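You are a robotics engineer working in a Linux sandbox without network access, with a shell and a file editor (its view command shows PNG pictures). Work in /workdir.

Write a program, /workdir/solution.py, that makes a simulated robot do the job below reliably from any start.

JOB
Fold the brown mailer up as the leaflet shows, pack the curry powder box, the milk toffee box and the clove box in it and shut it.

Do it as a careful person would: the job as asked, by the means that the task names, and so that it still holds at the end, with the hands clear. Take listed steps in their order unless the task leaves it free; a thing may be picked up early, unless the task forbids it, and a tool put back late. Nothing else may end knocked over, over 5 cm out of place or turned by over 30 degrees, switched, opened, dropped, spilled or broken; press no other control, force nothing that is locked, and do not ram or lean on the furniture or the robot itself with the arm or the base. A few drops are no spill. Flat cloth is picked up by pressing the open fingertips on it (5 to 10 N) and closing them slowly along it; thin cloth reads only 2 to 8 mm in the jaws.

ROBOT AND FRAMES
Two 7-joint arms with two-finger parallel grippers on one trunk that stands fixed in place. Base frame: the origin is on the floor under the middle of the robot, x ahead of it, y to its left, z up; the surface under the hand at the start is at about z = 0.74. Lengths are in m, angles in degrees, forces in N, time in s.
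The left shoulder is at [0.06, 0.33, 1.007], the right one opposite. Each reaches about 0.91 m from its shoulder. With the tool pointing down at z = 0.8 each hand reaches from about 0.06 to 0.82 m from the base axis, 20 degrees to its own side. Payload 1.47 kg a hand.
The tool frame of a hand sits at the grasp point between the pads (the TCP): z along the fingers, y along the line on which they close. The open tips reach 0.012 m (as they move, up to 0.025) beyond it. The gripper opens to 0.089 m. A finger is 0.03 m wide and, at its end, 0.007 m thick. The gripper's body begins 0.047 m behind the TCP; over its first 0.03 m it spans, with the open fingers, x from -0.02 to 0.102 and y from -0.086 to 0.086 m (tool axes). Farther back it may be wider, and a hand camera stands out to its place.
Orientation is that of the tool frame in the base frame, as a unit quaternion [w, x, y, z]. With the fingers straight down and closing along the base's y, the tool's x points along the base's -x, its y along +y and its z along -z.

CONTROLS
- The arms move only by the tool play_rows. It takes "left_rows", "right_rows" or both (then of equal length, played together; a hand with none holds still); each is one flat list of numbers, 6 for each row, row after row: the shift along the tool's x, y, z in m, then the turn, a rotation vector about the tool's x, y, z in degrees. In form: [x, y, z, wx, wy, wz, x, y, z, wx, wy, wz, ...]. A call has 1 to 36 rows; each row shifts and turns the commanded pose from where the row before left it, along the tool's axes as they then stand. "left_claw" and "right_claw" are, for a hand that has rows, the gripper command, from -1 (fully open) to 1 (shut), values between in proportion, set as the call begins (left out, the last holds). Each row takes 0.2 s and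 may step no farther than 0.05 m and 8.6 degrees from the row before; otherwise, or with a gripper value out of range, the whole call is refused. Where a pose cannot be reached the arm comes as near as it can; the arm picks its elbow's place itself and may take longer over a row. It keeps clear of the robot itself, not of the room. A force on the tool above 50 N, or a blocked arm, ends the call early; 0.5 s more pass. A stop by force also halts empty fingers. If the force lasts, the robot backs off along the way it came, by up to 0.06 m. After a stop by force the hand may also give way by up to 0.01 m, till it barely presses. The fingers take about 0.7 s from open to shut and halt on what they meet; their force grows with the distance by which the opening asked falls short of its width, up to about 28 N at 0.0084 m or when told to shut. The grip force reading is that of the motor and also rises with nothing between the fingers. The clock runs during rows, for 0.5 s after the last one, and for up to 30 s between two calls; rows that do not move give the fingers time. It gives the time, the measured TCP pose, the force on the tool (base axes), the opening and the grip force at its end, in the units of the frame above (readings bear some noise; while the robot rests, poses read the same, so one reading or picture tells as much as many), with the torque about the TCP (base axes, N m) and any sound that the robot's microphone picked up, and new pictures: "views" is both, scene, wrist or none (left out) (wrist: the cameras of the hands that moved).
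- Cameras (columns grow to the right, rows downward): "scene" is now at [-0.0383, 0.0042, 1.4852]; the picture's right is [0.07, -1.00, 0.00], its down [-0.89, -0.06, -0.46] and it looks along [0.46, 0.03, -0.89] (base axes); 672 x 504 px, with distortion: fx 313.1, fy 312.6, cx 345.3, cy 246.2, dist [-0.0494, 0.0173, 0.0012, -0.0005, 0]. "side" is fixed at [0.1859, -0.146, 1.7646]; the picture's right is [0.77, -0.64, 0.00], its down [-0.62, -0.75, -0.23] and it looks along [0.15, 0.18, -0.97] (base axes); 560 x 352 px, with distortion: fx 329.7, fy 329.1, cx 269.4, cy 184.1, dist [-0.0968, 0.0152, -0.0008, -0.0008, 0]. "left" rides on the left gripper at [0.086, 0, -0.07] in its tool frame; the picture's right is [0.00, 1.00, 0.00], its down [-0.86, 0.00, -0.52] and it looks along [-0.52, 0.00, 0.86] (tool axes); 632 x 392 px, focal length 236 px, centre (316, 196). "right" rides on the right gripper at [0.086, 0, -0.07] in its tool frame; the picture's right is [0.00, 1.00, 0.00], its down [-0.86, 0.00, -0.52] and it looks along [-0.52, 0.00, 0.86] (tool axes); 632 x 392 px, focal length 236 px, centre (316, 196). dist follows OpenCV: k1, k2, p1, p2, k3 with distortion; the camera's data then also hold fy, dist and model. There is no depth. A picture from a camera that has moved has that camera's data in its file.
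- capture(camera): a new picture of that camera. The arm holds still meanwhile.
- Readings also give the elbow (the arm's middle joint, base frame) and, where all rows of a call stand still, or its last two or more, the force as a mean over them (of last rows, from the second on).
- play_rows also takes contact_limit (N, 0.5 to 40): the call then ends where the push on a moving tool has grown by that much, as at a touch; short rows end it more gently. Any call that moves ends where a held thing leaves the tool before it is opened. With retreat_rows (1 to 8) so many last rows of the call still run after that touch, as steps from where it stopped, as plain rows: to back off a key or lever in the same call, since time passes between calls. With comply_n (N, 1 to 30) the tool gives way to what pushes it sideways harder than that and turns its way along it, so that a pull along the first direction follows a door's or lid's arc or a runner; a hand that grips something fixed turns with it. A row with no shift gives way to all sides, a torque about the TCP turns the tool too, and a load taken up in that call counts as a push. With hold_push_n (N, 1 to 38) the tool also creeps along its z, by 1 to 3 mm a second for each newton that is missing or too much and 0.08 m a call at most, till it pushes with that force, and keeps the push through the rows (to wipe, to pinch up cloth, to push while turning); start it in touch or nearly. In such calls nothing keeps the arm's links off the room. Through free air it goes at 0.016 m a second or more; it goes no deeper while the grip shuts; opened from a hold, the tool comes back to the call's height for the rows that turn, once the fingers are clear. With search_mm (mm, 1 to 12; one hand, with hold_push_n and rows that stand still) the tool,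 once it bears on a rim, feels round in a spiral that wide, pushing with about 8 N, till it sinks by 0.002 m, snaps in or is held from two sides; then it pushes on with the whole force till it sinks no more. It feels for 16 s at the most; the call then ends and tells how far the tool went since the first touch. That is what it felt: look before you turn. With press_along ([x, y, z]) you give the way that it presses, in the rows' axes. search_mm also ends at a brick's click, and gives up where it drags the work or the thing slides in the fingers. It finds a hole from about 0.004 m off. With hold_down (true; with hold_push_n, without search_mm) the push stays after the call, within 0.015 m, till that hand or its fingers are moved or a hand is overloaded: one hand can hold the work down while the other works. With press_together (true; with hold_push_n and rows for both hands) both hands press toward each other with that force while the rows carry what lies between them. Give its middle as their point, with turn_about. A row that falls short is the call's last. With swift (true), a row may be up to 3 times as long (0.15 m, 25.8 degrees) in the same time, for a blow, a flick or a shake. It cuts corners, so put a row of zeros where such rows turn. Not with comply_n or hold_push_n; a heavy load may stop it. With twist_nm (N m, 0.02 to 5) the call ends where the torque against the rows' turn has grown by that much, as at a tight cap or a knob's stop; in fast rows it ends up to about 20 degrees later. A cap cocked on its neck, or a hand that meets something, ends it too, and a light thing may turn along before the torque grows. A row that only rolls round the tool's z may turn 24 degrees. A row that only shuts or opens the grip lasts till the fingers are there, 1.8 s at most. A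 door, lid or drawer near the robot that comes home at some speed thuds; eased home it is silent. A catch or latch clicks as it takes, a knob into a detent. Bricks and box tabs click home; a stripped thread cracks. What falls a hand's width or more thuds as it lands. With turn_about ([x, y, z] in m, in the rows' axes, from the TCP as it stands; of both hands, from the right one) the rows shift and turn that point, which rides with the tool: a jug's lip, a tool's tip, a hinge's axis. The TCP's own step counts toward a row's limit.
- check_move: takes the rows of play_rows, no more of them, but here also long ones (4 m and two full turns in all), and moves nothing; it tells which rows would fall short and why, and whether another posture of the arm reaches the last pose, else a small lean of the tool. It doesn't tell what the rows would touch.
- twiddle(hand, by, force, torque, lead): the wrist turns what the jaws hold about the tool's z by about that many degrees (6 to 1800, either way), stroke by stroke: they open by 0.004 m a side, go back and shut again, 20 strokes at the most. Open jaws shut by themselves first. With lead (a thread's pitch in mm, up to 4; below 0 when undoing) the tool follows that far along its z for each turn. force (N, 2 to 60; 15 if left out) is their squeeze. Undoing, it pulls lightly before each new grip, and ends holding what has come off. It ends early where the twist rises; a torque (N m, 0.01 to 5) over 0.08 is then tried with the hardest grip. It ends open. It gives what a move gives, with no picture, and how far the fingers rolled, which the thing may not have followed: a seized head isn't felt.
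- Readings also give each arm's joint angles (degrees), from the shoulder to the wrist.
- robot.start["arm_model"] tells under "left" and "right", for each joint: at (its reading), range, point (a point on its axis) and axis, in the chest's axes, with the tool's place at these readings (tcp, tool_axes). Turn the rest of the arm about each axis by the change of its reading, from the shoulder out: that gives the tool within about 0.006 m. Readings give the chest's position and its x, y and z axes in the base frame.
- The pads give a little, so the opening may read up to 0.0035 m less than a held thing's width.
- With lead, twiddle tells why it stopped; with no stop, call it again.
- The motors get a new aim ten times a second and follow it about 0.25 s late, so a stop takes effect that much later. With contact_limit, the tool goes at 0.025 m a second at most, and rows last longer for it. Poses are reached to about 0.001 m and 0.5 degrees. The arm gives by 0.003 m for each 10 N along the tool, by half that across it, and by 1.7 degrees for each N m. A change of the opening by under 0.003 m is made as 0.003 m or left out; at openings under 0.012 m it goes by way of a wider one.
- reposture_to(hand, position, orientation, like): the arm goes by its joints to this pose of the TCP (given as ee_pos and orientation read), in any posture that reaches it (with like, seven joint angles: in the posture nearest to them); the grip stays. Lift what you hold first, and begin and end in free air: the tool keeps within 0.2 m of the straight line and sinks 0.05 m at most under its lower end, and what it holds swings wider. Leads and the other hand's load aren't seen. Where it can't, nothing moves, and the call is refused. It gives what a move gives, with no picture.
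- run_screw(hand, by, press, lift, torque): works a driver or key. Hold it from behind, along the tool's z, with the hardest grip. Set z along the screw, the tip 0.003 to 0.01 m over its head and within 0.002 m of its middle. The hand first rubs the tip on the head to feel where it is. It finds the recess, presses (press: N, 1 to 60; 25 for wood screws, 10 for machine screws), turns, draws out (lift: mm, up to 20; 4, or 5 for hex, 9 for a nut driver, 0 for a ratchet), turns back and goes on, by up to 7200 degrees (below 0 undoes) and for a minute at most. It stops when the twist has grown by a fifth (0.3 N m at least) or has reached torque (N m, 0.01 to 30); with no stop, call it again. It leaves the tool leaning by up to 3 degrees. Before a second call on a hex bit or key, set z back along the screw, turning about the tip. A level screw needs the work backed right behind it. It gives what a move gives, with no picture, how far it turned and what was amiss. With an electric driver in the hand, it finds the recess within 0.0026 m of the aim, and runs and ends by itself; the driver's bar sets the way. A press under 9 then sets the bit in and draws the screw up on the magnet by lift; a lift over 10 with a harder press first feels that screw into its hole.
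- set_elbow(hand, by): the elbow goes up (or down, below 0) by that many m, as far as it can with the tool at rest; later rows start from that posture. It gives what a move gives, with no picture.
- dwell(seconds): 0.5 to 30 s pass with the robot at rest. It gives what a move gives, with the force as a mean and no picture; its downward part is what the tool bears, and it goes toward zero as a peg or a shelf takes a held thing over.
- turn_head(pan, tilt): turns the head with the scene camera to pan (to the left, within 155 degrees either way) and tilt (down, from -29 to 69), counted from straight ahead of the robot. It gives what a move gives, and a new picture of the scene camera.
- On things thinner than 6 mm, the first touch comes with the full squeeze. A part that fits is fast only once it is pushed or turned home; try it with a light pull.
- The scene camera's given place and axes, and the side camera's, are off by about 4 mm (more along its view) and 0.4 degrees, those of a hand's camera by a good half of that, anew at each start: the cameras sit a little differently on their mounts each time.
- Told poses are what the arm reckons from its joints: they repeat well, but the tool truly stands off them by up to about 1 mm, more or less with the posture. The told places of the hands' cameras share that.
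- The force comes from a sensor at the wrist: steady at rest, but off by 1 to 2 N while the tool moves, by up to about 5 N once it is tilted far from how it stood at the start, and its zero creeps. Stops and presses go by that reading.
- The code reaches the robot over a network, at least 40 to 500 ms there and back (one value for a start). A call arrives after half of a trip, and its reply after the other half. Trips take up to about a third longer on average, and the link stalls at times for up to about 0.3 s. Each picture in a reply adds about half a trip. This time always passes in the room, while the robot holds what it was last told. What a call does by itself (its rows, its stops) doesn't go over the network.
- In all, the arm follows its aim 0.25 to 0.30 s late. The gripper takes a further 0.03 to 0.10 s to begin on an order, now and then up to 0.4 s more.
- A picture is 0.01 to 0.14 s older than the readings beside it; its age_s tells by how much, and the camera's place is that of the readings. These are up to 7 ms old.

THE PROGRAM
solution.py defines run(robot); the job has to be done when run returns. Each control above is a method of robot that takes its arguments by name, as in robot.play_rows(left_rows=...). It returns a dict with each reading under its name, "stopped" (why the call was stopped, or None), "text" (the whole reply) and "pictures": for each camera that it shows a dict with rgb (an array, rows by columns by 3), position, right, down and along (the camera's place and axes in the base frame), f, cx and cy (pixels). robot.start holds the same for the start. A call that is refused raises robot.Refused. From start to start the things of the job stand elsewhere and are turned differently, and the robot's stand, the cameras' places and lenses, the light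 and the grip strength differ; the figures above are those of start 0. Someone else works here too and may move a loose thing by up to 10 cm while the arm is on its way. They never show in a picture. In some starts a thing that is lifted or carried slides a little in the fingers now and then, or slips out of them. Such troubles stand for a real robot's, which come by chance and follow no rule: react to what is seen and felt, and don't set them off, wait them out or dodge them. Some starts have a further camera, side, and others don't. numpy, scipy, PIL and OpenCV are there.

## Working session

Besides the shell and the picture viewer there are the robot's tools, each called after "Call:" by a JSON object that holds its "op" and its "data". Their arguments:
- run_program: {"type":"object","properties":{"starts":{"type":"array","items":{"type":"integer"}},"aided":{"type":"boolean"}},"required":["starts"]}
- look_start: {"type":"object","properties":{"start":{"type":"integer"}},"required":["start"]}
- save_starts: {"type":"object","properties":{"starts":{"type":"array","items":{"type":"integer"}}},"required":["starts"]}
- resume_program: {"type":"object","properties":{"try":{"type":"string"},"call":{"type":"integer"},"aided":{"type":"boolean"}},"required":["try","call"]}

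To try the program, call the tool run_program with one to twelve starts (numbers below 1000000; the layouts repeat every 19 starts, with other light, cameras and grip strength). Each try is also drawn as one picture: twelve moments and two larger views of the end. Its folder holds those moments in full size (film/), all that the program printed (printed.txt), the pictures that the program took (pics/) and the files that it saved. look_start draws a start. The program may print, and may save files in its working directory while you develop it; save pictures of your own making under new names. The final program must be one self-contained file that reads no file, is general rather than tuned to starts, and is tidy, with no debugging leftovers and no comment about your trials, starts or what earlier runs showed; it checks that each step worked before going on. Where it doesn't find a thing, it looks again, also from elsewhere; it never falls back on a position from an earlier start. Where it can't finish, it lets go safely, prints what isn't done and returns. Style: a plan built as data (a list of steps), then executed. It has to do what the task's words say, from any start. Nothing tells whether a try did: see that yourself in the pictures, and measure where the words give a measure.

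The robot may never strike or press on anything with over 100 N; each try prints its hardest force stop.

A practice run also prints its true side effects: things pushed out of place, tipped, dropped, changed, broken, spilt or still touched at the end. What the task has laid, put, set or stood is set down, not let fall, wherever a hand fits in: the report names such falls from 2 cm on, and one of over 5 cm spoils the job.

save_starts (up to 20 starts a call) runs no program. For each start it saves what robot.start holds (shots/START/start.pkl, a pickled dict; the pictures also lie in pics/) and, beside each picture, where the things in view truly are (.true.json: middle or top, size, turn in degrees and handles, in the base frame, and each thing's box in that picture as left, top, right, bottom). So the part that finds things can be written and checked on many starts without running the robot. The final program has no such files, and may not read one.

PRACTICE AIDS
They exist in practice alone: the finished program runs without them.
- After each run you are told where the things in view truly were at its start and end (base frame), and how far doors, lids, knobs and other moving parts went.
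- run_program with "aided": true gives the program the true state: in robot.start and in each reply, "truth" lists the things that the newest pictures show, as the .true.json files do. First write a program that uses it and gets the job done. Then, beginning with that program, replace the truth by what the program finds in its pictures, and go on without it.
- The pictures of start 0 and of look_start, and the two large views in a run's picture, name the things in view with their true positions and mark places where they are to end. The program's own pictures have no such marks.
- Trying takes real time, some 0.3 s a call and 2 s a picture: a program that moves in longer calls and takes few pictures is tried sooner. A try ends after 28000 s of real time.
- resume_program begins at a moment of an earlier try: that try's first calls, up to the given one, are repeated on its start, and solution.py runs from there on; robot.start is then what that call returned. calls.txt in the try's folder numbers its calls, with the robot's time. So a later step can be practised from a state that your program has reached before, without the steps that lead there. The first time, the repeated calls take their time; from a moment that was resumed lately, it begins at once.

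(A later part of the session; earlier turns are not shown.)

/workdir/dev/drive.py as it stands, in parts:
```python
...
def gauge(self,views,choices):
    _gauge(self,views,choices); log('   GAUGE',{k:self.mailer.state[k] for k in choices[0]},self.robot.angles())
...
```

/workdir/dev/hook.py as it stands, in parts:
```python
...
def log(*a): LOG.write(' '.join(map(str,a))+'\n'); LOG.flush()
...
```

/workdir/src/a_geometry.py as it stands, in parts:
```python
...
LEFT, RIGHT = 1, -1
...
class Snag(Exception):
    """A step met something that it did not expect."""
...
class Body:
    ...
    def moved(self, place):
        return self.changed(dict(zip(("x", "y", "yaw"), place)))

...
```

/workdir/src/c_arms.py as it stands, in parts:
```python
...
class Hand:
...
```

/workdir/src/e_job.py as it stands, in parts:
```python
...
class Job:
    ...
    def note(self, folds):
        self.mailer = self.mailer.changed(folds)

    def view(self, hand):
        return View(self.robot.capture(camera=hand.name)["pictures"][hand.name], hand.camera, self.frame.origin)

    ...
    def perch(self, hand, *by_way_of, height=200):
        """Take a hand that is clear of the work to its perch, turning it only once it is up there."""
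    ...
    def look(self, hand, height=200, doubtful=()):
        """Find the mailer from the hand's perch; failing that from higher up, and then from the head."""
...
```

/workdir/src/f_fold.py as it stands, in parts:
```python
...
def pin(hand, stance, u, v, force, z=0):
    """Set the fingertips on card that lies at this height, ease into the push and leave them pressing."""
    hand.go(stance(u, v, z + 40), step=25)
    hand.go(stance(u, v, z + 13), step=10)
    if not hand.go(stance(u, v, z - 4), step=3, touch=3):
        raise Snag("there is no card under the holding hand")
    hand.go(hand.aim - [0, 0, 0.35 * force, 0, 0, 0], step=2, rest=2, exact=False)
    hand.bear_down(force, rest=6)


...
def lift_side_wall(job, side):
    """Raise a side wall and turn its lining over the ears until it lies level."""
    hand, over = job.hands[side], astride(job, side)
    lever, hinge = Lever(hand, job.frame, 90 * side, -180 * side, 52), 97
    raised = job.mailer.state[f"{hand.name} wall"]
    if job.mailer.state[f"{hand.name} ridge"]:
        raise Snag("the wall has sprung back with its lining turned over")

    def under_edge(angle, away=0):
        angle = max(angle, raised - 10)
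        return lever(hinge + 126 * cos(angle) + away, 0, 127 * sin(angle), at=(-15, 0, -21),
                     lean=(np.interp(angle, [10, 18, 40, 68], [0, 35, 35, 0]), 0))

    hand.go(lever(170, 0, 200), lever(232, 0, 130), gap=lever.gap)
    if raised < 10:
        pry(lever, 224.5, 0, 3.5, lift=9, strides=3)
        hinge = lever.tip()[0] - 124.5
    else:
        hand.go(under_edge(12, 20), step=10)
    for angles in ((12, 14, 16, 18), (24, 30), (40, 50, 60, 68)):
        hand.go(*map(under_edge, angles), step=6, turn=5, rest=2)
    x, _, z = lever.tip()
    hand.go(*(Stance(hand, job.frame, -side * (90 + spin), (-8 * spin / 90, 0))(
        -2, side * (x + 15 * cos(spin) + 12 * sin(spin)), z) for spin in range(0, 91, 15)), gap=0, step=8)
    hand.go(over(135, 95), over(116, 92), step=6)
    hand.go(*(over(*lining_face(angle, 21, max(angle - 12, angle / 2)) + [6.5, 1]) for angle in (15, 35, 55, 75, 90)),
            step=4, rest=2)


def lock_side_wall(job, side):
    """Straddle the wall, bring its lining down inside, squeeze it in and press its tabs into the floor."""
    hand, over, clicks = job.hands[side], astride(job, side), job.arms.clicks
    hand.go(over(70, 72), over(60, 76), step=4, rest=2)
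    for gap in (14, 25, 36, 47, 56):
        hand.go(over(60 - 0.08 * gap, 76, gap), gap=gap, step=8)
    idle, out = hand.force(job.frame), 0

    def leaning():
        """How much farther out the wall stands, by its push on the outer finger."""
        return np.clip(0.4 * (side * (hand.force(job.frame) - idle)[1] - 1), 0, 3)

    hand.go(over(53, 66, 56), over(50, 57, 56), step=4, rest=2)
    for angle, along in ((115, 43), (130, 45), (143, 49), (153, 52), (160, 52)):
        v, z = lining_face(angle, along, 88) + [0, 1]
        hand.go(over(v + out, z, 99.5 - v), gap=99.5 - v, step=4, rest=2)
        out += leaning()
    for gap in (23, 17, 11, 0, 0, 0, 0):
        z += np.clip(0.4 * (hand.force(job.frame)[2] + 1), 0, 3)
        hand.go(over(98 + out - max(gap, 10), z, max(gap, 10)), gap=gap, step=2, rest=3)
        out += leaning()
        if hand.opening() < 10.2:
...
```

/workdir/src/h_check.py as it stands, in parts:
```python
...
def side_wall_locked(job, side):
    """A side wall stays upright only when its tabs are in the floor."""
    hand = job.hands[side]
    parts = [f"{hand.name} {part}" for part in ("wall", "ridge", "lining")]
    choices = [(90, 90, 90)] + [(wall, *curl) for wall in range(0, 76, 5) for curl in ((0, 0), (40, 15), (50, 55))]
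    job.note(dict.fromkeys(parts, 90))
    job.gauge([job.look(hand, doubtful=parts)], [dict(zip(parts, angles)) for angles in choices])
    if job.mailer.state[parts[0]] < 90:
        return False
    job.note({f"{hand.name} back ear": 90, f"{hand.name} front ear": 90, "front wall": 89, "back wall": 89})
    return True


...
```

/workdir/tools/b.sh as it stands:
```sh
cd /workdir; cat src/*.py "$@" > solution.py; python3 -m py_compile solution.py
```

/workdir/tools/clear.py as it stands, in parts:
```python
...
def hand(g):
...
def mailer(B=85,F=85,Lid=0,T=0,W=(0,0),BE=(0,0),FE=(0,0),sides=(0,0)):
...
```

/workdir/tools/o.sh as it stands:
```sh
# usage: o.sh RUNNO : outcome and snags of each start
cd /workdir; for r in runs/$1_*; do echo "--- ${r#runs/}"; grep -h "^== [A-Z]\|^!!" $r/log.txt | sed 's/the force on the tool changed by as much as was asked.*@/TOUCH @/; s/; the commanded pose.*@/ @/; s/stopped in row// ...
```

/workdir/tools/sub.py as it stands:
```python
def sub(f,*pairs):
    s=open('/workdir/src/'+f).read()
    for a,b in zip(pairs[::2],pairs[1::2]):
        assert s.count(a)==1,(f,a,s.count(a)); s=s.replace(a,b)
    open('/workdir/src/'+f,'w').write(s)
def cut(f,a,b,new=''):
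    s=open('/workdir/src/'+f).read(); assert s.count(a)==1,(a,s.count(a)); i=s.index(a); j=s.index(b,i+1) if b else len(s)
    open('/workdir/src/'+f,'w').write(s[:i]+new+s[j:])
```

```bash
cd /workdir && python3 - <<'E'
exec(open('tools/sub.py').read())
sub('f_fold.py','''    hand.go(hand.aim - [0, 0, 0.35 * force, 0, 0, 0], step=2, rest=2, exact=False)
''','''    hand.go(hand.aim - [0, 0, 0.35 * force, 0, 0, 0], step=1, rest=2, touch=0.6 * force, exact=False)
''','''    if job.mailer.state[f"{hand.name} ridge"]:
        raise Snag("the wall has sprung back with its lining turned over")

''','''
''','''    hand.go(lever(170, 0, 200), lever(232, 0, 130), gap=lever.gap)
''','''    if job.mailer.state[f"{hand.name} ridge"]:
        # A wall that has sprung back with its lining turned over only needs stroking in again.
        hand.go(over(165, 200), over(165, 90), gap=0)
        hand.go(over(135, 82), over(112, 76), over(92, 72), over(75, 66), step=4, rest=2)
        return
    hand.go(lever(170, 0, 200), lever(232, 0, 130), gap=lever.gap)
''','''    hand.go(over(70, 72), over(60, 76), step=4, rest=2)
    for gap in (14, 25, 36, 47, 56):
        hand.go(over(60 - 0.08 * gap, 76, gap), gap=gap, step=8)
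''','''    hand.go(over(70, 73), step=4, rest=2)
    for gap in (14, 25, 36, 47, 57, 66):
        hand.go(over(70 - 0.06 * gap, 73, gap), gap=gap, step=8)
''','''    hand.go(over(53, 66, 56), over(50, 57, 56), step=4, rest=2)
''','''    hand.go(over(56, 66, 66), over(50, 57, 66), step=4, rest=2)
    hand.go(over(50, 54, 57), gap=57, step=4, rest=2)
''')
sub('h_check.py','''    choices = [(90, 90, 90)] + [(wall, *curl) for wall in range(0, 76, 5) for curl in ((0, 0), (40, 15), (50, 55))]
    job.note(dict.fromkeys(parts, 90))
    job.gauge([job.look(hand, doubtful=parts)], [dict(zip(parts, angles)) for angles in choices])
''','''    choices = [(90, 90, 90)] + [(wall, *curl) for wall in range(0, 76, 5) for curl in ((0, 0), (50, 12), (50, 55))]
    job.note(dict.fromkeys(parts, 90))
    across = job.look(job.hands[-side], doubtful=parts)
    job.perch(hand)
    job.gauge([across, job.view(hand)], [dict(zip(parts, angles)) for angles in choices])
''')
E
cat > dev/inject.py <<'E'

# injected faults, chosen by the hash of the start picture
_lock=lock_side_wall; _go=Hand.go; DONE=set()
def lock_side_wall(job,side):
    mode=MODES[job.mode][side==RIGHT]
    if side in DONE or mode is None: return _lock(job,side)
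    DONE.add(side); log('== INJECT',side,mode)
    if mode=='A': raise Snag('injected A')
    if mode=='B':
        def go(self,*p,gap=None,**k):
            if gap==23: raise Snag('injected B')
            return _go(self,*p,gap=gap,**k)
        Hand.go=go
        try: return _lock(job,side)
        finally: Hand.go=_go
    job.mailer=job.mailer.moved(job.mailer.place+[0,side*mode,0]); return _lock(job,side)
MODES=[('A','B'),('B','A'),(-5,-5),(4,4)]
_run=run
def run(robot):
    global UNTIL; UNTIL=7
    t={t['name']:t for t in robot.start['truth']}['brown mailer']['centre'][:2]
    Job.mode={(0.329,0.158):0,(0.377,0.09):1,(0.432,0.142):2,(0.393,0.182):3,(0.416,0.275):0,(0.424,0.164):1}[tuple(t)]
    _run(robot)
E
sh tools/b.sh dev/hook.py dev/drive.py dev/inject.py
```

```text
(no output)
```

Call:
{"op": "run_program", "data": {"starts": [209,205,207,206,204,203], "aided": true}}

```text
start 209: the program ran to its end; ended at 1913 s after 1097 calls; force stops 0; side effects: none; picture: runs/085_start209/film.png
truly, at the start (base frame, m): brown mailer middle [0.329, 0.158, 0.741], turned -57.0 degrees; curry powder box middle [0.385, -0.202, 0.75], turned 142.0 degrees; brown mailer inside top [0.332, 0.16, 0.743], turned -57.0 degrees; milk toffee box middle [0.482, -0.196, 0.749], turned 102.0 degrees; clove box middle [0.242, -0.149, 0.749], turned -91.0 degrees; cup lid middle [0.567, -0.35, 0.746], turned 90.0 degrees; brown mailer back wall middle [0.402, 0.205, 0.741], turned to -0.0 degrees (shut 90.0, open 0.0); cup lid middle [0.485, -0.372, 0.746], turned 90.0 degrees; brown mailer right back ear middle [0.465, 0.106, 0.741], turned to 0.0 degrees (shut 90.0, open 0.0); brown mailer lid middle [0.473, 0.252, 0.741], turned to -0.0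 degrees (shut 90.0, open 0.0); brown mailer right lid wing middle [0.532, 0.162, 0.741], turned to 0.0 degrees (shut 90.0, open 0.0); cup lid middle [0.481, -0.454, 0.746], turned 90.0 degrees; brown mailer right outer wall middle [0.398, 0.052, 0.741], turned to -0.0 degrees (shut 90.0, open 0.0); brown mailer left back ear middle [0.337, 0.303, 0.741], turned to 0.0 degrees (shut 90.0, open 0.0); brown mailer right wall top middle [0.416, 0.023, 0.741], turned to 0.0 degrees (shut 90.0, open 0.0); brown mailer left lid wing middle [0.416, 0.342, 0.741], turned to 0.0 degrees (shut 90.0, open 0.0)
truly, at the end (base frame, m): brown mailer middle [0.594, 0.514, 0.775], turned -81.0 degrees; curry powder box middle [0.385, -0.202, 0.75], turned 142.0 degrees; brown mailer inside top [0.598, 0.515, 0.777], turned -81.0 degrees; milk toffee box middle [0.482, -0.196, 0.749], turned 102.0 degrees; clove box middle [0.242, -0.149, 0.749], turned -91.0 degrees; brown mailer tuck flap middle [0.653, 0.561, 0.969], turned to 0.8 degrees (shut 90.0, open 0.0); brown mailer right lid wing middle [0.668, 0.442, 0.91], turned to 0.0 degrees (shut 90.0, open 0.0); brown mailer lid middle [0.652, 0.545, 0.889], turned to -0.9 degrees (shut 90.0, open 0.0); brown mailer right back ear middle [0.642, 0.43, 0.823], turned to 76.9 degrees (shut 90.0, open 0.0); brown mailer back wall middle [0.65, 0.529, 0.805], turned to 88.0 degrees (shut 90.0, open 0.0); brown mailer right front ear middle [0.552, 0.396, 0.826], turned to -7.3 degrees (shut 90.0, open 0.0); brown mailer left lid wing middle [0.635, 0.649, 0.87], turned to -0.1 degrees (shut 90.0, open 0.0); brown mailer front wall middle [0.537, 0.511, 0.805], turned to 88.5 degrees (shut 90.0, open 0.0); brown mailer right outer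 wall middle [0.612, 0.405, 0.767], turned to -69.1 degrees (shut 90.0, open 0.0); brown mailer left wall top middle [0.578, 0.615, 0.818], turned to 83.7 degrees (shut 90.0, open 0.0); press spindle middle [0.495, 0.455, 0.789], turned 0.0 degrees
truly, parts that move: brown mailer back wall turns from 90 (shut) to 0 (open) degrees: -0 at the start, -0 to 146.5 on the way, 88 at the end; brown mailer right back ear turns from 90 (shut) to 0 (open) degrees: 0 at the start, -23.1 to 133.3 on the way, 76.9 at the end; brown mailer lid turns from 90 (shut) to 0 (open) degrees: -0 at the start, -0.9 to 14 on the way, -0.9 at the end; brown mailer right lid wing turns from 90 (shut) to 0 (open) degrees: 0 at the start, 0 to 0.1 on the way, 0 at the end; brown mailer right outer wall turns from 90 (shut) to 0 (open) degrees: -0 at the start, -140 to 90.4 on the way, -69.1 at the end; brown mailer left back ear turns from 90 (shut) to 0 (open) degrees: 0 at the start, -23.1 to 132.6 on the way, 89.5 at the end; brown mailer right wall top turns from 90 (shut) to 0 (open) degrees: 0 at the start, -1.1 to 112.7 on the way, 62.9 at the end; brown mailer left lid wing turns from 90 (shut) to 0 (open) degrees: 0 at the start, -0.1 to 0.1 on the way, -0.1 at the end

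start 205: the program ran to its end; ended at 1453 s after 666 calls; force stops 0; side effects: none; picture: runs/085_start205/film.png
truly, at the start (base frame, m): brown mailer middle [0.377, 0.09, 0.741], turned -70.0 degrees; curry powder box middle [0.277, -0.199, 0.75], turned -104.0 degrees; brown mailer inside top [0.381, 0.092, 0.743], turned -70.0 degrees; milk toffee box middle [0.361, -0.233, 0.749], turned -93.0 degrees; clove box middle [0.497, -0.236, 0.749], turned 50.0 degrees; cup lid middle [0.485, -0.422, 0.746], turned 90.0 degrees; brown mailer right inner wall middle [0.442, -0.092, 0.741], turned to 0.0 degrees (shut 90.0, open 0.0); cup lid middle [0.567, -0.4, 0.746], turned 90.0 degrees; brown mailer right wall top middle [0.431, -0.061, 0.741], turned to 0.0 degrees (shut 90.0, open 0.0); brown mailer right outer wall middle [0.419, -0.029, 0.741], turned to -0.0 degrees (shut 90.0, open 0.0); brown mailer back wall middle [0.459, 0.12, 0.741], turned to -0.0 degrees (shut 90.0, open 0.0); brown mailer front wall middle [0.295, 0.061, 0.741], turned to 0.0 degrees (shut 90.0, open 0.0); cup lid middle [0.481, -0.504, 0.746], turned 90.0 degrees; brown mailer right front ear middle [0.336, -0.049, 0.741], turned to -0.0 degrees (shut 90.0, open 0.0); brown mailer left outer wall middle [0.335, 0.21, 0.741], turned to -0.0 degrees (shut 90.0, open 0.0); brown mailer left back ear middle [0.419, 0.23, 0.741], turned to 0.0 degrees (shut 90.0, open 0.0)
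truly, at the end (base frame, m): brown mailer middle [0.388, 0.104, 0.741], turned -78.0 degrees; curry powder box middle [0.277, -0.199, 0.75], turned -104.0 degrees; brown mailer inside top [0.392, 0.104, 0.743], turned -78.0 degrees; milk toffee box middle [0.361, -0.233, 0.749], turned -93.0 degrees; clove box middle [0.497, -0.236, 0.749], turned 50.0 degrees; brown mailer left lid wing middle [0.433, 0.223, 0.857], turned to 1.1 degrees (shut 90.0, open 0.0); brown mailer right lid wing middle [0.478, 0.014, 0.857], turned to 0.0 degrees (shut 90.0, open 0.0); brown mailer left inner wall middle [0.367, 0.203, 0.803], turned to 39.9 degrees (shut 90.0, open 0.0); brown mailer left wall top middle [0.36, 0.233, 0.792], turned to 73.2 degrees (shut 90.0, open 0.0); brown mailer tuck flap middle [0.465, 0.12, 0.938], turned to 0.9 degrees (shut 90.0, open 0.0); brown mailer left front ear middle [0.335, 0.19, 0.773], turned to 82.9 degrees (shut 90.0, open 0.0); brown mailer right front ear middle [0.375, 0.002, 0.773], turned to 79.6 degrees (shut 90.0, open 0.0); brown mailer left outer wall middle [0.364, 0.216, 0.765], turned to 51.3 degrees (shut 90.0, open 0.0); brown mailer lid middle [0.456, 0.118, 0.857], turned to -0.8 degrees (shut 90.0, open 0.0); brown mailer right back ear middle [0.443, 0.015, 0.773], turned to 77.3 degrees (shut 90.0, open 0.0); brown mailer left back ear middle [0.402, 0.205, 0.773], turned to 81.9 degrees (shut 90.0, open 0.0)
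truly, parts that move: brown mailer right inner wall turns from 90 (shut) to 0 (open) degrees: 0 at the start, 0 to 1.6 on the way, 0.4 at the end; brown mailer right wall top turns from 90 (shut) to 0 (open) degrees: 0 at the start, -1 to 0.7 on the way, -0.1 at the end; brown mailer right outer wall turns from 90 (shut) to 0 (open) degrees: -0 at the start, -2.8 to 0.7 on the way, 0.7 at the end; brown mailer back wall turns from 90 (shut) to 0 (open) degrees: -0 at the start, -0.1 to 146.1 on the way, 84 at the end; brown mailer front wall turns from 90 (shut) to 0 (open) degrees: 0 at the start, 0 to 144.8 on the way, 85.3 at the end; brown mailer right front ear turns from 90 (shut) to 0 (open) degrees: -0 at the start, -23.2 to 137.1 on the way, 79.6 at the end; brown mailer left outer wall turns from 90 (shut) to 0 (open) degrees: -0 at the start, -0 to 90.4 on the way, 51.3 at the end; brown mailer left back ear turns from 90 (shut) to 0 (open) degrees: 0 at the start, -21.9 to 134.5 on the way, 81.9 at the end

start 207: the program ran to its end; ended at 885 s after 393 calls; force stops 0; side effects: none; picture: runs/085_start207/film.png
truly, at the start (base frame, m): brown mailer middle [0.432, 0.142, 0.741], turned -71.0 degrees; curry powder box middle [0.397, -0.117, 0.75], turned -73.0 degrees; brown mailer inside top [0.436, 0.143, 0.743], turned -71.0 degrees; milk toffee box middle [0.516, -0.129, 0.749], turned -123.0 degrees; clove box middle [0.647, -0.103, 0.749], turned 175.0 degrees; brown mailer left back ear middle [0.475, 0.281, 0.741], turned to 0.0 degrees (shut 90.0, open 0.0); brown mailer back wall middle [0.515, 0.17, 0.741], turned to -0.0 degrees (shut 90.0, open 0.0); brown mailer left outer wall middle [0.391, 0.261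, 0.741], turned to -0.0 degrees (shut 90.0, open 0.0); brown mailer left wall top middle [0.38, 0.293, 0.741], turned to 0.0 degrees (shut 90.0, open 0.0); brown mailer left lid wing middle [0.561, 0.3, 0.741], turned to 0.0 degrees (shut 90.0, open 0.0); brown mailer lid middle [0.595, 0.198, 0.741], turned to -0.0 degrees (shut 90.0, open 0.0); brown mailer left inner wall middle [0.369, 0.325, 0.741], turned to 0.0 degrees (shut 90.0, open 0.0); brown mailer left front ear middle [0.313, 0.225, 0.741], turned to -0.0 degrees (shut 90.0, open 0.0); brown mailer front wall middle [0.35, 0.113, 0.741], turned to 0.0 degrees (shut 90.0, open 0.0); brown mailer right back ear middle [0.552, 0.059, 0.741], turned to 0.0 degrees (shut 90.0, open 0.0); brown mailer tuck flap middle [0.673, 0.225, 0.741], turned to -0.0 degrees (shut 90.0, open 0.0)
truly, at the end (base frame, m): brown mailer middle [0.399, 0.215, 0.741], turned -90.0 degrees; curry powder box middle [0.397, -0.117, 0.75], turned -73.0 degrees; brown mailer inside top [0.403, 0.215, 0.743], turned -90.0 degrees; milk toffee box middle [0.516, -0.129, 0.749], turned -123.0 degrees; clove box middle [0.647, -0.103, 0.749], turned 175.0 degrees; brown mailer right lid wing middle [0.456, 0.108, 0.858], turned to 0.0 degrees (shut 90.0, open 0.0); brown mailer left lid wing middle [0.458, 0.322, 0.858], turned to -0.0 degrees (shut 90.0, open 0.0); brown mailer tuck flap middle [0.457, 0.215, 0.939], turned to 0.9 degrees (shut 90.0, open 0.0); brown mailer right wall top middle [0.399, 0.122, 0.803], turned to 84.0 degrees (shut 90.0, open 0.0); brown mailer left wall top middle [0.4, 0.308, 0.803], turned to 85.0 degrees (shut 90.0, open 0.0); brown mailer lid middle [0.457, 0.215, 0.857], turned to 0.8 degrees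 (shut 90.0, open 0.0); brown mailer right outer wall middle [0.398, 0.119, 0.772], turned to 89.6 degrees (shut 90.0, open 0.0); brown mailer right inner wall middle [0.399, 0.126, 0.773], turned to 95.3 degrees (shut 90.0, open 0.0); brown mailer right front ear middle [0.367, 0.123, 0.771], turned to 89.5 degrees (shut 90.0, open 0.0); brown mailer left outer wall middle [0.4, 0.311, 0.772], turned to 89.6 degrees (shut 90.0, open 0.0); brown mailer left inner wall middle [0.4, 0.304, 0.773], turned to 94.3 degrees (shut 90.0, open 0.0)
truly, parts that move: brown mailer left back ear turns from 90 (shut) to 0 (open) degrees: 0 at the start, -24.4 to 132.7 on the way, 89.5 at the end; brown mailer back wall turns from 90 (shut) to 0 (open) degrees: -0 at the start, -0.1 to 147 on the way, 89 at the end; brown mailer left outer wall turns from 90 (shut) to 0 (open) degrees: -0 at the start, -0 to 90.4 on the way, 89.6 at the end; brown mailer left wall top turns from 90 (shut) to 0 (open) degrees: 0 at the start, 0 to 98.9 on the way, 85 at the end; brown mailer left lid wing turns from 90 (shut) to 0 (open) degrees: 0 at the start, 0 to 0 on the way, -0 at the end; brown mailer lid turns from 90 (shut) to 0 (open) degrees: -0 at the start, -0.1 to 13.9 on the way, 0.8 at the end; brown mailer left inner wall turns from 90 (shut) to 0 (open) degrees: 0 at the start, 0 to 109.5 on the way, 94.3 at the end; brown mailer left front ear turns from 90 (shut) to 0 (open) degrees: -0 at the start, -16.4 to 138.9 on the way, 89.5 at the end

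start 206: the program ran to its end; ended at 944 s after 412 calls; force stops 0; side effects: none; picture: runs/085_start206/film.png
truly, at the start (base frame, m): brown mailer middle [0.393, 0.182, 0.741], turned -68.0 degrees; curry powder box middle [0.267, -0.065, 0.75], turned 118.0 degrees; brown mailer inside top [0.397, 0.183, 0.743], turned -68.0 degrees; milk toffee box middle [0.37, -0.109, 0.749], turned 32.0 degrees; clove box middle [0.499, -0.144, 0.749], turned 53.0 degrees; brown mailer right inner wall middle [0.465, 0.002, 0.742], turned to 0.0 degrees (shut 90.0, open 0.0); brown mailer back wall middle [0.474, 0.214, 0.741], turned to -0.0 degrees (shut 90.0, open 0.0); brown mailer right wall top middle [0.453, 0.033, 0.741], turned to -0.0 degrees (shut 90.0, open 0.0); brown mailer left outer wall middle [0.346, 0.299, 0.741], turned to -0.0 degrees (shut 90.0, open 0.0); brown mailer front wall middle [0.313, 0.149, 0.741], turned to 0.0 degrees (shut 90.0, open 0.0); brown mailer left back ear middle [0.429, 0.322, 0.741], turned to 0.0 degrees (shut 90.0, open 0.0); brown mailer right outer wall middle [0.44, 0.064, 0.741], turned to 0.0 degrees (shut 90.0, open 0.0); cup lid middle [0.567, -0.3, 0.746], turned 90.0 degrees; brown mailer right back ear middle [0.516, 0.104, 0.741], turned to 0.0 degrees (shut 90.0, open 0.0); brown mailer lid middle [0.553, 0.246, 0.741], turned to -0.0 degrees (shut 90.0, open 0.0); cup lid middle [0.485, -0.322, 0.746], turned 90.0 degrees
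truly, at the end (base frame, m): brown mailer middle [0.403, 0.214, 0.741], turned -90.0 degrees; curry powder box middle [0.267, -0.065, 0.75], turned 118.0 degrees; brown mailer inside top [0.407, 0.214, 0.743], turned -90.0 degrees; milk toffee box middle [0.37, -0.109, 0.749], turned 32.0 degrees; clove box middle [0.499, -0.144, 0.749], turned 53.0 degrees; brown mailer left lid wing middle [0.461, 0.321, 0.858], turned to -0.2 degrees (shut 90.0, open 0.0); brown mailer right lid wing middle [0.461, 0.107, 0.858], turned to 0.0 degrees (shut 90.0, open 0.0); brown mailer tuck flap middle [0.46, 0.214, 0.939], turned to 1.2 degrees (shut 90.0, open 0.0); brown mailer left wall top middle [0.403, 0.307, 0.803], turned to 84.3 degrees (shut 90.0, open 0.0); brown mailer right wall top middle [0.403, 0.121, 0.803], turned to 81.1 degrees (shut 90.0, open 0.0); brown mailer lid middle [0.461, 0.214, 0.857], turned to 0.9 degrees (shut 90.0, open 0.0); brown mailer left outer wall middle [0.403, 0.31, 0.772], turned to 89.6 degrees (shut 90.0, open 0.0); brown mailer left inner wall middle [0.403, 0.303, 0.773], turned to 95.0 degrees (shut 90.0, open 0.0); brown mailer left front ear middle [0.371, 0.306, 0.771], turned to 89.5 degrees (shut 90.0, open 0.0); brown mailer right outer wall middle [0.403, 0.118, 0.772], turned to 89.6 degrees (shut 90.0, open 0.0); brown mailer right inner wall middle [0.403, 0.125, 0.774], turned to 98.2 degrees (shut 90.0, open 0.0)
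truly, parts that move: brown mailer right inner wall turns from 90 (shut) to 0 (open) degrees: 0 at the start, 0 to 101 on the way, 98.2 at the end; brown mailer back wall turns from 90 (shut) to 0 (open) degrees: -0 at the start, -0 to 145.9 on the way, 89.1 at the end; brown mailer right wall top turns from 90 (shut) to 0 (open) degrees: -0 at the start, -1.1 to 99.5 on the way, 81.1 at the end; brown mailer left outer wall turns from 90 (shut) to 0 (open) degrees: -0 at the start, -0 to 90.4 on the way, 89.6 at the end; brown mailer front wall turns from 90 (shut) to 0 (open) degrees: 0 at the start, 0 to 143.5 on the way, 89.4 at the end; brown mailer left back ear turns from 90 (shut) to 0 (open) degrees: 0 at the start, -21.6 to 131.4 on the way, 89.5 at the end; brown mailer right outer wall turns from 90 (shut) to 0 (open) degrees: 0 at the start, -2 to 90.4 on the way, 89.6 at the end; brown mailer right back ear turns from 90 (shut) to 0 (open) degrees: 0 at the start, -21.6 to 131.9 on the way, 90 at the end

start 204: the program ran to its end; ended at 1447 s after 693 calls; force stops 1, the hardest at 50 N; side effects: none; picture: runs/085_start204/film.png
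truly, at the start (base frame, m): brown mailer middle [0.416, 0.275, 0.741], turned -85.0 degrees; curry powder box middle [0.339, -0.041, 0.75], turned 134.0 degrees; brown mailer inside top [0.42, 0.275, 0.743], turned -85.0 degrees; milk toffee box middle [0.583, 0.002, 0.749], turned 22.0 degrees; clove box middle [0.463, -0.034, 0.749], turned -103.0 degrees; press spindle middle [0.545, 0.555, 0.789], turned 0.0 degrees; spindle holder middle [0.545, 0.555, 0.766], turned -90.0 degrees; brown mailer left back ear middle [0.492, 0.399, 0.741], turned to 0.0 degrees (shut 90.0, open 0.0); brown mailer left wall top middle [0.403, 0.435, 0.741], turned to 0.0 degrees (shut 90.0, open 0.0); brown mailer left inner wall middle [0.401, 0.468, 0.741], turned to 0.0 degrees (shut 90.0, open 0.0); brown mailer left outer wall middle [0.406, 0.401, 0.741], turned to -0.0 degrees (shut 90.0, open 0.0); brown mailer right inner wall middle [0.431, 0.082, 0.741], turned to 0.0 degrees (shut 90.0, open 0.0); brown mailer left lid wing middle [0.58, 0.395, 0.741], turned to 0.0 degrees (shut 90.0, open 0.0); wing nut middle [0.425, 0.565, 0.752], turned -70.0 degrees; brown mailer right wall top middle [0.429, 0.115, 0.741], turned to 0.0 degrees (shut 90.0, open 0.0); brown mailer back wall middle [0.503, 0.282, 0.741], turned to -0.0 degrees (shut 90.0, open 0.0)
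truly, at the end (base frame, m): brown mailer middle [0.374, 0.274, 0.741], turned -98.0 degrees; curry powder box middle [0.339, -0.041, 0.75], turned 134.0 degrees; brown mailer inside top [0.378, 0.273, 0.743], turned -98.0 degrees; milk toffee box middle [0.583, 0.002, 0.749], turned 22.0 degrees; clove box middle [0.463, -0.034, 0.749], turned -103.0 degrees; brown mailer right lid wing middle [0.417, 0.16, 0.858], turned to 0.0 degrees (shut 90.0, open 0.0); brown mailer left lid wing middle [0.448, 0.371, 0.858], turned to 0.0 degrees (shut 90.0, open 0.0); brown mailer right inner wall middle [0.358, 0.164, 0.814], turned to 31.0 degrees (shut 90.0, open 0.0); brown mailer tuck flap middle [0.434, 0.265, 0.939], turned to 0.7 degrees (shut 90.0, open 0.0); brown mailer left wall top middle [0.388, 0.366, 0.803], turned to 87.9 degrees (shut 90.0, open 0.0); brown mailer right wall top middle [0.355, 0.141, 0.791], turned to 58.0 degrees (shut 90.0, open 0.0); brown mailer lid middle [0.433, 0.265, 0.857], turned to 0.5 degrees (shut 90.0, open 0.0); brown mailer left outer wall middle [0.388, 0.369, 0.772], turned to 89.5 degrees (shut 90.0, open 0.0); brown mailer right front ear middle [0.329, 0.185, 0.771], turned to 85.6 degrees (shut 90.0, open 0.0); brown mailer left inner wall middle [0.387, 0.362, 0.773], turned to 91.4 degrees (shut 90.0, open 0.0); brown mailer left front ear middle [0.356, 0.37, 0.771], turned to 89.5 degrees (shut 90.0, open 0.0)
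truly, parts that move: brown mailer left back ear turns from 90 (shut) to 0 (open) degrees: 0 at the start, -21.3 to 134.5 on the way, 89.5 at the end; brown mailer left wall top turns from 90 (shut) to 0 (open) degrees: 0 at the start, 0 to 99 on the way, 87.9 at the end; brown mailer left inner wall turns from 90 (shut) to 0 (open) degrees: 0 at the start, 0 to 110.9 on the way, 91.4 at the end; brown mailer left outer wall turns from 90 (shut) to 0 (open) degrees: -0 at the start, -0 to 90.4 on the way, 89.5 at the end; brown mailer right inner wall turns from 90 (shut) to 0 (open) degrees: 0 at the start, 0 to 60 on the way, 31 at the end; brown mailer left lid wing turns from 90 (shut) to 0 (open) degrees: 0 at the start, 0 to 0 on the way, 0 at the end; brown mailer right wall top turns from 90 (shut) to 0 (open) degrees: 0 at the start, -1 to 98.4 on the way, 58 at the end; brown mailer back wall turns from 90 (shut) to 0 (open) degrees: -0 at the start, -0 to 145.8 on the way, 88.6 at the end

start 203: the program ran to its end; ended at 1382 s after 591 calls; force stops 0; side effects: none; picture: runs/085_start203/film.png
truly, at the start (base frame, m): brown mailer middle [0.424, 0.164, 0.741], turned -80.0 degrees; curry powder box middle [0.578, -0.008, 0.75], turned 5.0 degrees; brown mailer inside top [0.428, 0.165, 0.743], turned -80.0 degrees; milk toffee box middle [0.361, -0.134, 0.749], turned 53.0 degrees; clove box middle [0.615, -0.179, 0.749], turned 134.0 degrees; brown mailer back wall middle [0.51, 0.179, 0.741], turned to -0.0 degrees (shut 90.0, open 0.0); brown mailer left outer wall middle [0.402, 0.288, 0.741], turned to -0.0 degrees (shut 90.0, open 0.0); brown mailer left back ear middle [0.488, 0.295, 0.741], turned to 0.0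 degrees (shut 90.0, open 0.0); brown mailer front wall middle [0.339, 0.148, 0.741], turned to 0.0 degrees (shut 90.0, open 0.0); brown mailer left wall top middle [0.396, 0.322, 0.741], turned to 0.0 degrees (shut 90.0, open 0.0); brown mailer left front ear middle [0.319, 0.264, 0.741], turned to -0.0 degrees (shut 90.0, open 0.0); brown mailer lid middle [0.594, 0.195, 0.741], turned to -0.0 degrees (shut 90.0, open 0.0); brown mailer right inner wall middle [0.459, -0.027, 0.741], turned to 0.0 degrees (shut 90.0, open 0.0); brown mailer left lid wing middle [0.575, 0.3, 0.741], turned to 0.0 degrees (shut 90.0, open 0.0); brown mailer left inner wall middle [0.39, 0.354, 0.741], turned to 0.0 degrees (shut 90.0, open 0.0); brown mailer right back ear middle [0.53, 0.064, 0.741], turned to 0.0 degrees (shut 90.0, open 0.0)
truly, at the end (base frame, m): brown mailer middle [0.394, 0.17, 0.741], turned -90.0 degrees; curry powder box middle [0.578, -0.008, 0.75], turned 5.0 degrees; brown mailer inside top [0.398, 0.17, 0.743], turned -90.0 degrees; milk toffee box middle [0.361, -0.136, 0.749], turned 53.0 degrees; clove box middle [0.615, -0.179, 0.749], turned 134.0 degrees; brown mailer left lid wing middle [0.463, 0.277, 0.857], turned to 1.4 degrees (shut 90.0, open 0.0); brown mailer right lid wing middle [0.464, 0.063, 0.857], turned to 0.0 degrees (shut 90.0, open 0.0); brown mailer left inner wall middle [0.394, 0.272, 0.806], turned to 33.1 degrees (shut 90.0, open 0.0); brown mailer left wall top middle [0.393, 0.302, 0.792], turned to 73.9 degrees (shut 90.0, open 0.0); brown mailer tuck flap middle [0.473, 0.17, 0.938], turned to 0.8 degrees (shut 90.0, open 0.0); brown mailer left front ear middle [0.359, 0.265, 0.773], turned to 82.2 degrees (shut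 90.0, open 0.0); brown mailer right front ear middle [0.36, 0.073, 0.773], turned to 80.1 degrees (shut 90.0, open 0.0); brown mailer left outer wall middle [0.394, 0.285, 0.765], turned to 51.1 degrees (shut 90.0, open 0.0); brown mailer lid middle [0.464, 0.17, 0.857], turned to -0.9 degrees (shut 90.0, open 0.0); brown mailer left back ear middle [0.429, 0.266, 0.773], turned to 81.8 degrees (shut 90.0, open 0.0); brown mailer right back ear middle [0.43, 0.072, 0.773], turned to 76.2 degrees (shut 90.0, open 0.0)
truly, parts that move: brown mailer back wall turns from 90 (shut) to 0 (open) degrees: -0 at the start, -0 to 145.6 on the way, 84 at the end; brown mailer left outer wall turns from 90 (shut) to 0 (open) degrees: -0 at the start, -0 to 90.4 on the way, 51.1 at the end; brown mailer left back ear turns from 90 (shut) to 0 (open) degrees: 0 at the start, -20.8 to 134.8 on the way, 81.8 at the end; brown mailer front wall turns from 90 (shut) to 0 (open) degrees: 0 at the start, 0 to 143 on the way, 84.4 at the end; brown mailer left wall top turns from 90 (shut) to 0 (open) degrees: 0 at the start, 0 to 122.8 on the way, 73.9 at the end; brown mailer left front ear turns from 90 (shut) to 0 (open) degrees: -0 at the start, -18.3 to 138.4 on the way, 82.2 at the end; brown mailer lid turns from 90 (shut) to 0 (open) degrees: -0 at the start, -3.1 to 14.4 on the way, -0.9 at the end; brown mailer right inner wall turns from 90 (shut) to 0 (open) degrees: 0 at the start, 0 to 1.5 on the way, 0.3 at the end
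```

```bash
cd /workdir && sh tools/o.sh 085 | cut -c1-125; awk '/INJECT 1 B/{f=1} f' runs/085_start203/log.txt | grep -v "perch\|swing\|let_go\|ELBOW\|make_room\|hold_front\|grasp" | sed -n '13,58p' | cut -c1-135
```

```text
--- 085_start203
== INJECT 1 B
!! fold and lock the left wall: injected B @ 298 fold_left_wall:1299 lock_side_wall:1863 lock_side_wall:1269 go:1860
!! fold and lock the left wall: the left hand did not get where it was sent @ 357 fold_left_wall:1299 lock_side_wall:1855 loc
!! fold and lock the left wall: the left hand did not get where it was sent @ 429 fold_left_wall:1299 lock_side_wall:1855 loc
!! fold and lock the left wall: the left hand did not get where it was sent @ 499 fold_left_wall:1299 lock_side_wall:1855 loc
!! fold and lock the left wall: the left hand did not get where it was sent @ 569 fold_left_wall:1299 lock_side_wall:1855 loc
== GAVE UP lW=1
--- 085_start204
== INJECT 1 A
!! fold and lock the left wall: injected A @ 311 fold_left_wall:1299 lock_side_wall:1857
== INJECT -1 B
!! fold and lock the right wall: injected B @ 465 fold_right_wall:1315 lock_side_wall:1863 lock_side_wall:1269 go:1860
!! fold and lock the right wall: the right hand did not get where it was sent @ 504 fold_right_wall:1315 lock_side_wall:1855 
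!! fold and lock the right wall: the right hand did not get where it was sent @ 562 fold_right_wall:1315 lock_side_wall:1855 
!! fold and lock the right wall:  3 (right hand): the force on the tool passed its limit at 50 N (the readings are from after
!! fold and lock the right wall: the right hand did not get where it was sent @ 674 fold_right_wall:1315 lock_side_wall:1855 
== GAVE UP
--- 085_start205
== INJECT 1 B
!! fold and lock the left wall: injected B @ 389 fold_left_wall:1299 lock_side_wall:1863 lock_side_wall:1269 go:1860
!! fold and lock the left wall: the left hand did not get where it was sent @ 450 fold_left_wall:1299 lock_side_wall:1855 loc
!! fold and lock the left wall: the left hand did not get where it was sent @ 522 fold_left_wall:1299 lock_side_wall:1855 loc
!! fold and lock the left wall: the mailer has moved @ 569 fold_left_wall:1288 confirm:860
!! fold and lock the left wall: the left hand did not get where it was sent @ 641 fold_left_wall:1299 lock_side_wall:1855 loc
!! letting go: row 1 steps farther than a row can; nothing moved @ 647 let_go:803 perch:790 go:468 play:594
== GAVE UP lW=1
--- 085_start206
== INJECT 1 4
== INJECT -1 4
== END T=1
--- 085_start207
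== INJECT 1 -5
== INJECT -1 -5
== END
--- 085_start209
== INJECT 1 A
!! fold and lock the left wall: injected A @ 300 fold_left_wall:1299 lock_side_wall:1857
== INJECT -1 B
!! fold and lock the right wall: injected B @ 440 fold_right_wall:1315 lock_side_wall:1863 lock_side_wall:1269 go:1860
!! fold and lock the right wall: the right hand did not get where it was sent @ 479 fold_right_wall:1315 lock_side_wall:1855 
!! checking after: fold and lock the right wall: the mailer does not look as it should @ 513 side_wall_locked:1621 look:854
!! checking after: fold and lock the right wall: the mailer does not look as it should @ 552 side_wall_locked:1621 look:854
!! making room to fold and lock the right wall: the mailer does not look as it should @ 613 make_room:1047 look:854
!! fold and lock the right wall: the mailer does not look as it should @ 648 fold_right_wall:1307 look:854
!! checking after: fold and lock the right wall: the mailer does not look as it should @ 684 side_wall_locked:1621 look:854
!! checking after: fold and lock the right wall: the mailer does not look as it should @ 719 side_wall_locked:1621 look:854
!! making room to fold and lock the right wall: the mailer does not look as it should @ 764 make_room:1047 look:854
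!! fold and lock the right wall: the mailer does not look as it should @ 803 fold_right_wall:1307 look:854
!! checking after: fold and lock the right wall: the mailer does not look as it should @ 835 side_wall_locked:1621 look:854
!! checking after: fold and lock the right wall: the mailer does not look as it should @ 867 side_wall_locked:1621 look:854
!! making room to fold and lock the right wall: the mailer does not look as it should @ 899 make_room:1040 look:854
!! fold and lock the right wall: the mailer does not look as it should @ 938 fold_right_wall:1307 look:854
!! checking after: fold and lock the right wall: the mailer does not look as it should @ 974 side_wall_locked:1621 look:854
!! checking after: fold and lock the right wall: the mailer does not look as it should @ 1013 side_wall_locked:1621 look:854
== GAVE UP B=88 F=88-7-69
292 lock_side_wall l[-0.7 76.3 37. ] F[1.9 1.4 1.7] g45.1 (21)  
293 lock_side_wall l[-2.2 78.9 27.3] F[-0.1 0.3 -0.9] g40.6 (20) HELD 
294 lock_side_wall l[-0.5 78.4 27.1] F[-0.1 1.2 2.5] g40.6 (23)  
295 lock_side_wall l[-2. 82.2 18.6] F[0.9 0.3 2.2] g33.9 (22) HELD 
296 lock_side_wall l[-1.9 82. 17.8] F[-1.1 0.6 1.5] g34.6 (23)  
297 lock_side_wall l[-1.8 84.7 15.8] F[-0. 1. 2.5] g28.8 (23) HELD 
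298 lock_side_wall l[-1.9 84.7 15.6] F[0.3 0.9 2.3] g28.8 (22)  
!! fold and lock the left wall: injected B @ 298 fold_left_wall:1299 lock_side_wall:1863 lock_side_wall:1269 go:1860
   >> 314 r [383.2 160.9  -3.6] err [-0.8 -2.1  0.4] sup 0.95 [0.3 0.5 0.1] lBE=81 lFE=82 lI=32 lO=51 lTop=58 rBE=77 rFE=80
   >> 317 r [383.3 161.3  -3.7] err [-0.7 -1.7  0.3] sup 0.94 [0.2 0.5 0.1] lI=32 lTop=58 rBE=77 rFE=80
   GAUGE {'left wall': 50, 'left ridge': 50, 'left lining': 55} lBE=81 lFE=82 lI=32 lO=51 lTop=58 rBE=77 rFE=80
   >> 321 r [383.4 160.7  -3.7] err [-0.6 -2.3  0.3] sup 0.91 [0.2 0.4 0.1] lBE=81 lFE=82 lI=32 lO=51 lTop=58 rBE=77 rFE=80
   PLACE [383.4 160.7  -3.7] -> None crowding [0.] [0.] depth [137.6]
   >> 322 r [383.4 161.   -3.7] err [-0.6 -2.   0.3] sup 0.93 [0.2 0.4 0.1] lBE=81 lFE=82 lI=32 lO=51 lTop=58 rBE=77 rFE=80
   >> 333 l [385.7 161.8  -3.4] err [ 1.8 -1.8  0.4] sup 0.62 [0.4 1.7 0.2] B=81 F=90 lFE=86 lI=32 rBE=77 rFE=80
334 lift_side_wall l[-1.9 165.3 90.7] F[0. -0.1 0.1] g0.0 (23)  
335 lift_side_wall l[-0.8 75.6 67.2] F[0.7 0.6 2.6] (21)  
339 fold_left_wall r[165.8 -56.1 199.6] F[0.5 0.5 0.5] g0.0  
340 fold_left_wall r[48. -55.4 201. ] F[0.6 0.3 0.2]  
341 fold_left_wall l[-0.9 74.5 65.3] F[-1.4 -0.1 4. ]  
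342 fold_left_wall r[110.2 -56.2 200.1] F[0.6 0.1 0.1]  
343 fold_left_wall r[-59.7 -71.2 129.9] F[0.7 0.5 -0.2]  
348 lock_side_wall l[-0.7 71. 72.9] F[-0.2 0.1 0.1] (21)  
349 lock_side_wall l[-0.8 76.6 72.9] F[-0.2 0.2 -0.2] g14.1 (21)  
350 lock_side_wall l[-0.6 81.5 73.5] F[-0. 0.1 0.3] g25.0 (20)  
351 lock_side_wall l[-0.8 86.5 73.1] F[-0.1 0.1 0.2] g35.8 (21)  
352 lock_side_wall l[-0.5 91.4 73.1] F[-0.1 0.1 0.1] g46.7 (22)  
353 lock_side_wall l[-1. 95.6 72.7] F[-0.2 0.1 -0.2] g57.0 (22)  
354 lock_side_wall l[-1.1 99.3 72.9] F[-0.2 0.1 0. ] g65.9 (22)  
355 lock_side_wall l[-0.2 84.7 58.9] F[-1.8 2.2 5. ] (22)  
356 lock_side_wall l[0.1 80.7 60.3] F[-4.2 5.8 16.4] g59.2 (22)  
357 lock_side_wall l[0.8 81. 59.1] F[-7.8 16.5 31.1] g55.7 ERR[4 6 11 0 0 -2] J[90 -46 -77 154 -67 55 -119] (21)  
!! fold and lock the left wall: the left hand did not get where it was sent @ 357 fold_left_wall:1299 lock_side_wall:1855 lock_side_wal
   >> 374 r [387.  134.5  -2.7] err [-0.  -1.5  0.3] sup 0.93 [0.3 0.6 0.1] lBE=77 lFE=81 lI=27 lO=40 lTop=61 rBE=77 rFE=80
   >> 377 r [387.2 135.1  -2.8] err [-0.2 -0.8  0.1] sup 0.95 [0.2 0.4 0.1] F=84 lI=27 rBE=77 rFE=80
   GAUGE {'left wall': 40, 'left ridge': 50, 'left lining': 55} lBE=77 lFE=81 lI=27 lO=40 lTop=61 rBE=77 rFE=80
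   >> 381 r [387.3 135.1  -2.8] err [ 0.3 -0.9  0.2] sup 0.83 [0.2 0.4 0.1] lBE=77 lFE=81 lI=27 lO=40 lTop=61 rBE=77 rFE=80
   PLACE [387.3 135.1  -2.8] -> [395.3 175.1   0. ] crowding [0.] [0.] depth [149.5]
382 stand_aside l[-15.1 308.3 320. ] F[0. -0.2 -0.1]  
383 grip_front_wall r[-58.4 -39.9 79.3] F[0.8 0.1 0.2] g33.9  
384 grip_front_wall r[-58.4 -40.1 27.6] F[-0.3 0.5 0.3]  
   >> 391 r [393.5 174.9   0.3] err [ 0.  -1.1  0.2] sup 0.86 [0.2 0.4 0.1] B=81 F=84 rBE=76 rFE=80
   >> 392 r [393.4 175.3   0.3] err [-0.  -0.7  0.2] sup 0.85 [0.2 0.5 0.1] B=81 F=84 rBE=76 rFE=80
   >> 405 l [397.4 177.3   0.4] err [2.1 0.4 0.4] sup 0.64 [0.3 1.5 0.2] B=80 F=90 lFE=86 lI=27 rBE=76 rFE=80
406 lift_side_wall l[-2.5 165.7 90.5] F[0. 0.2 0. ] g0.0 (21)  
407 lift_side_wall l[-1.4 75.5 67.5] F[-1.7 0.2 5.2] (23)  
```

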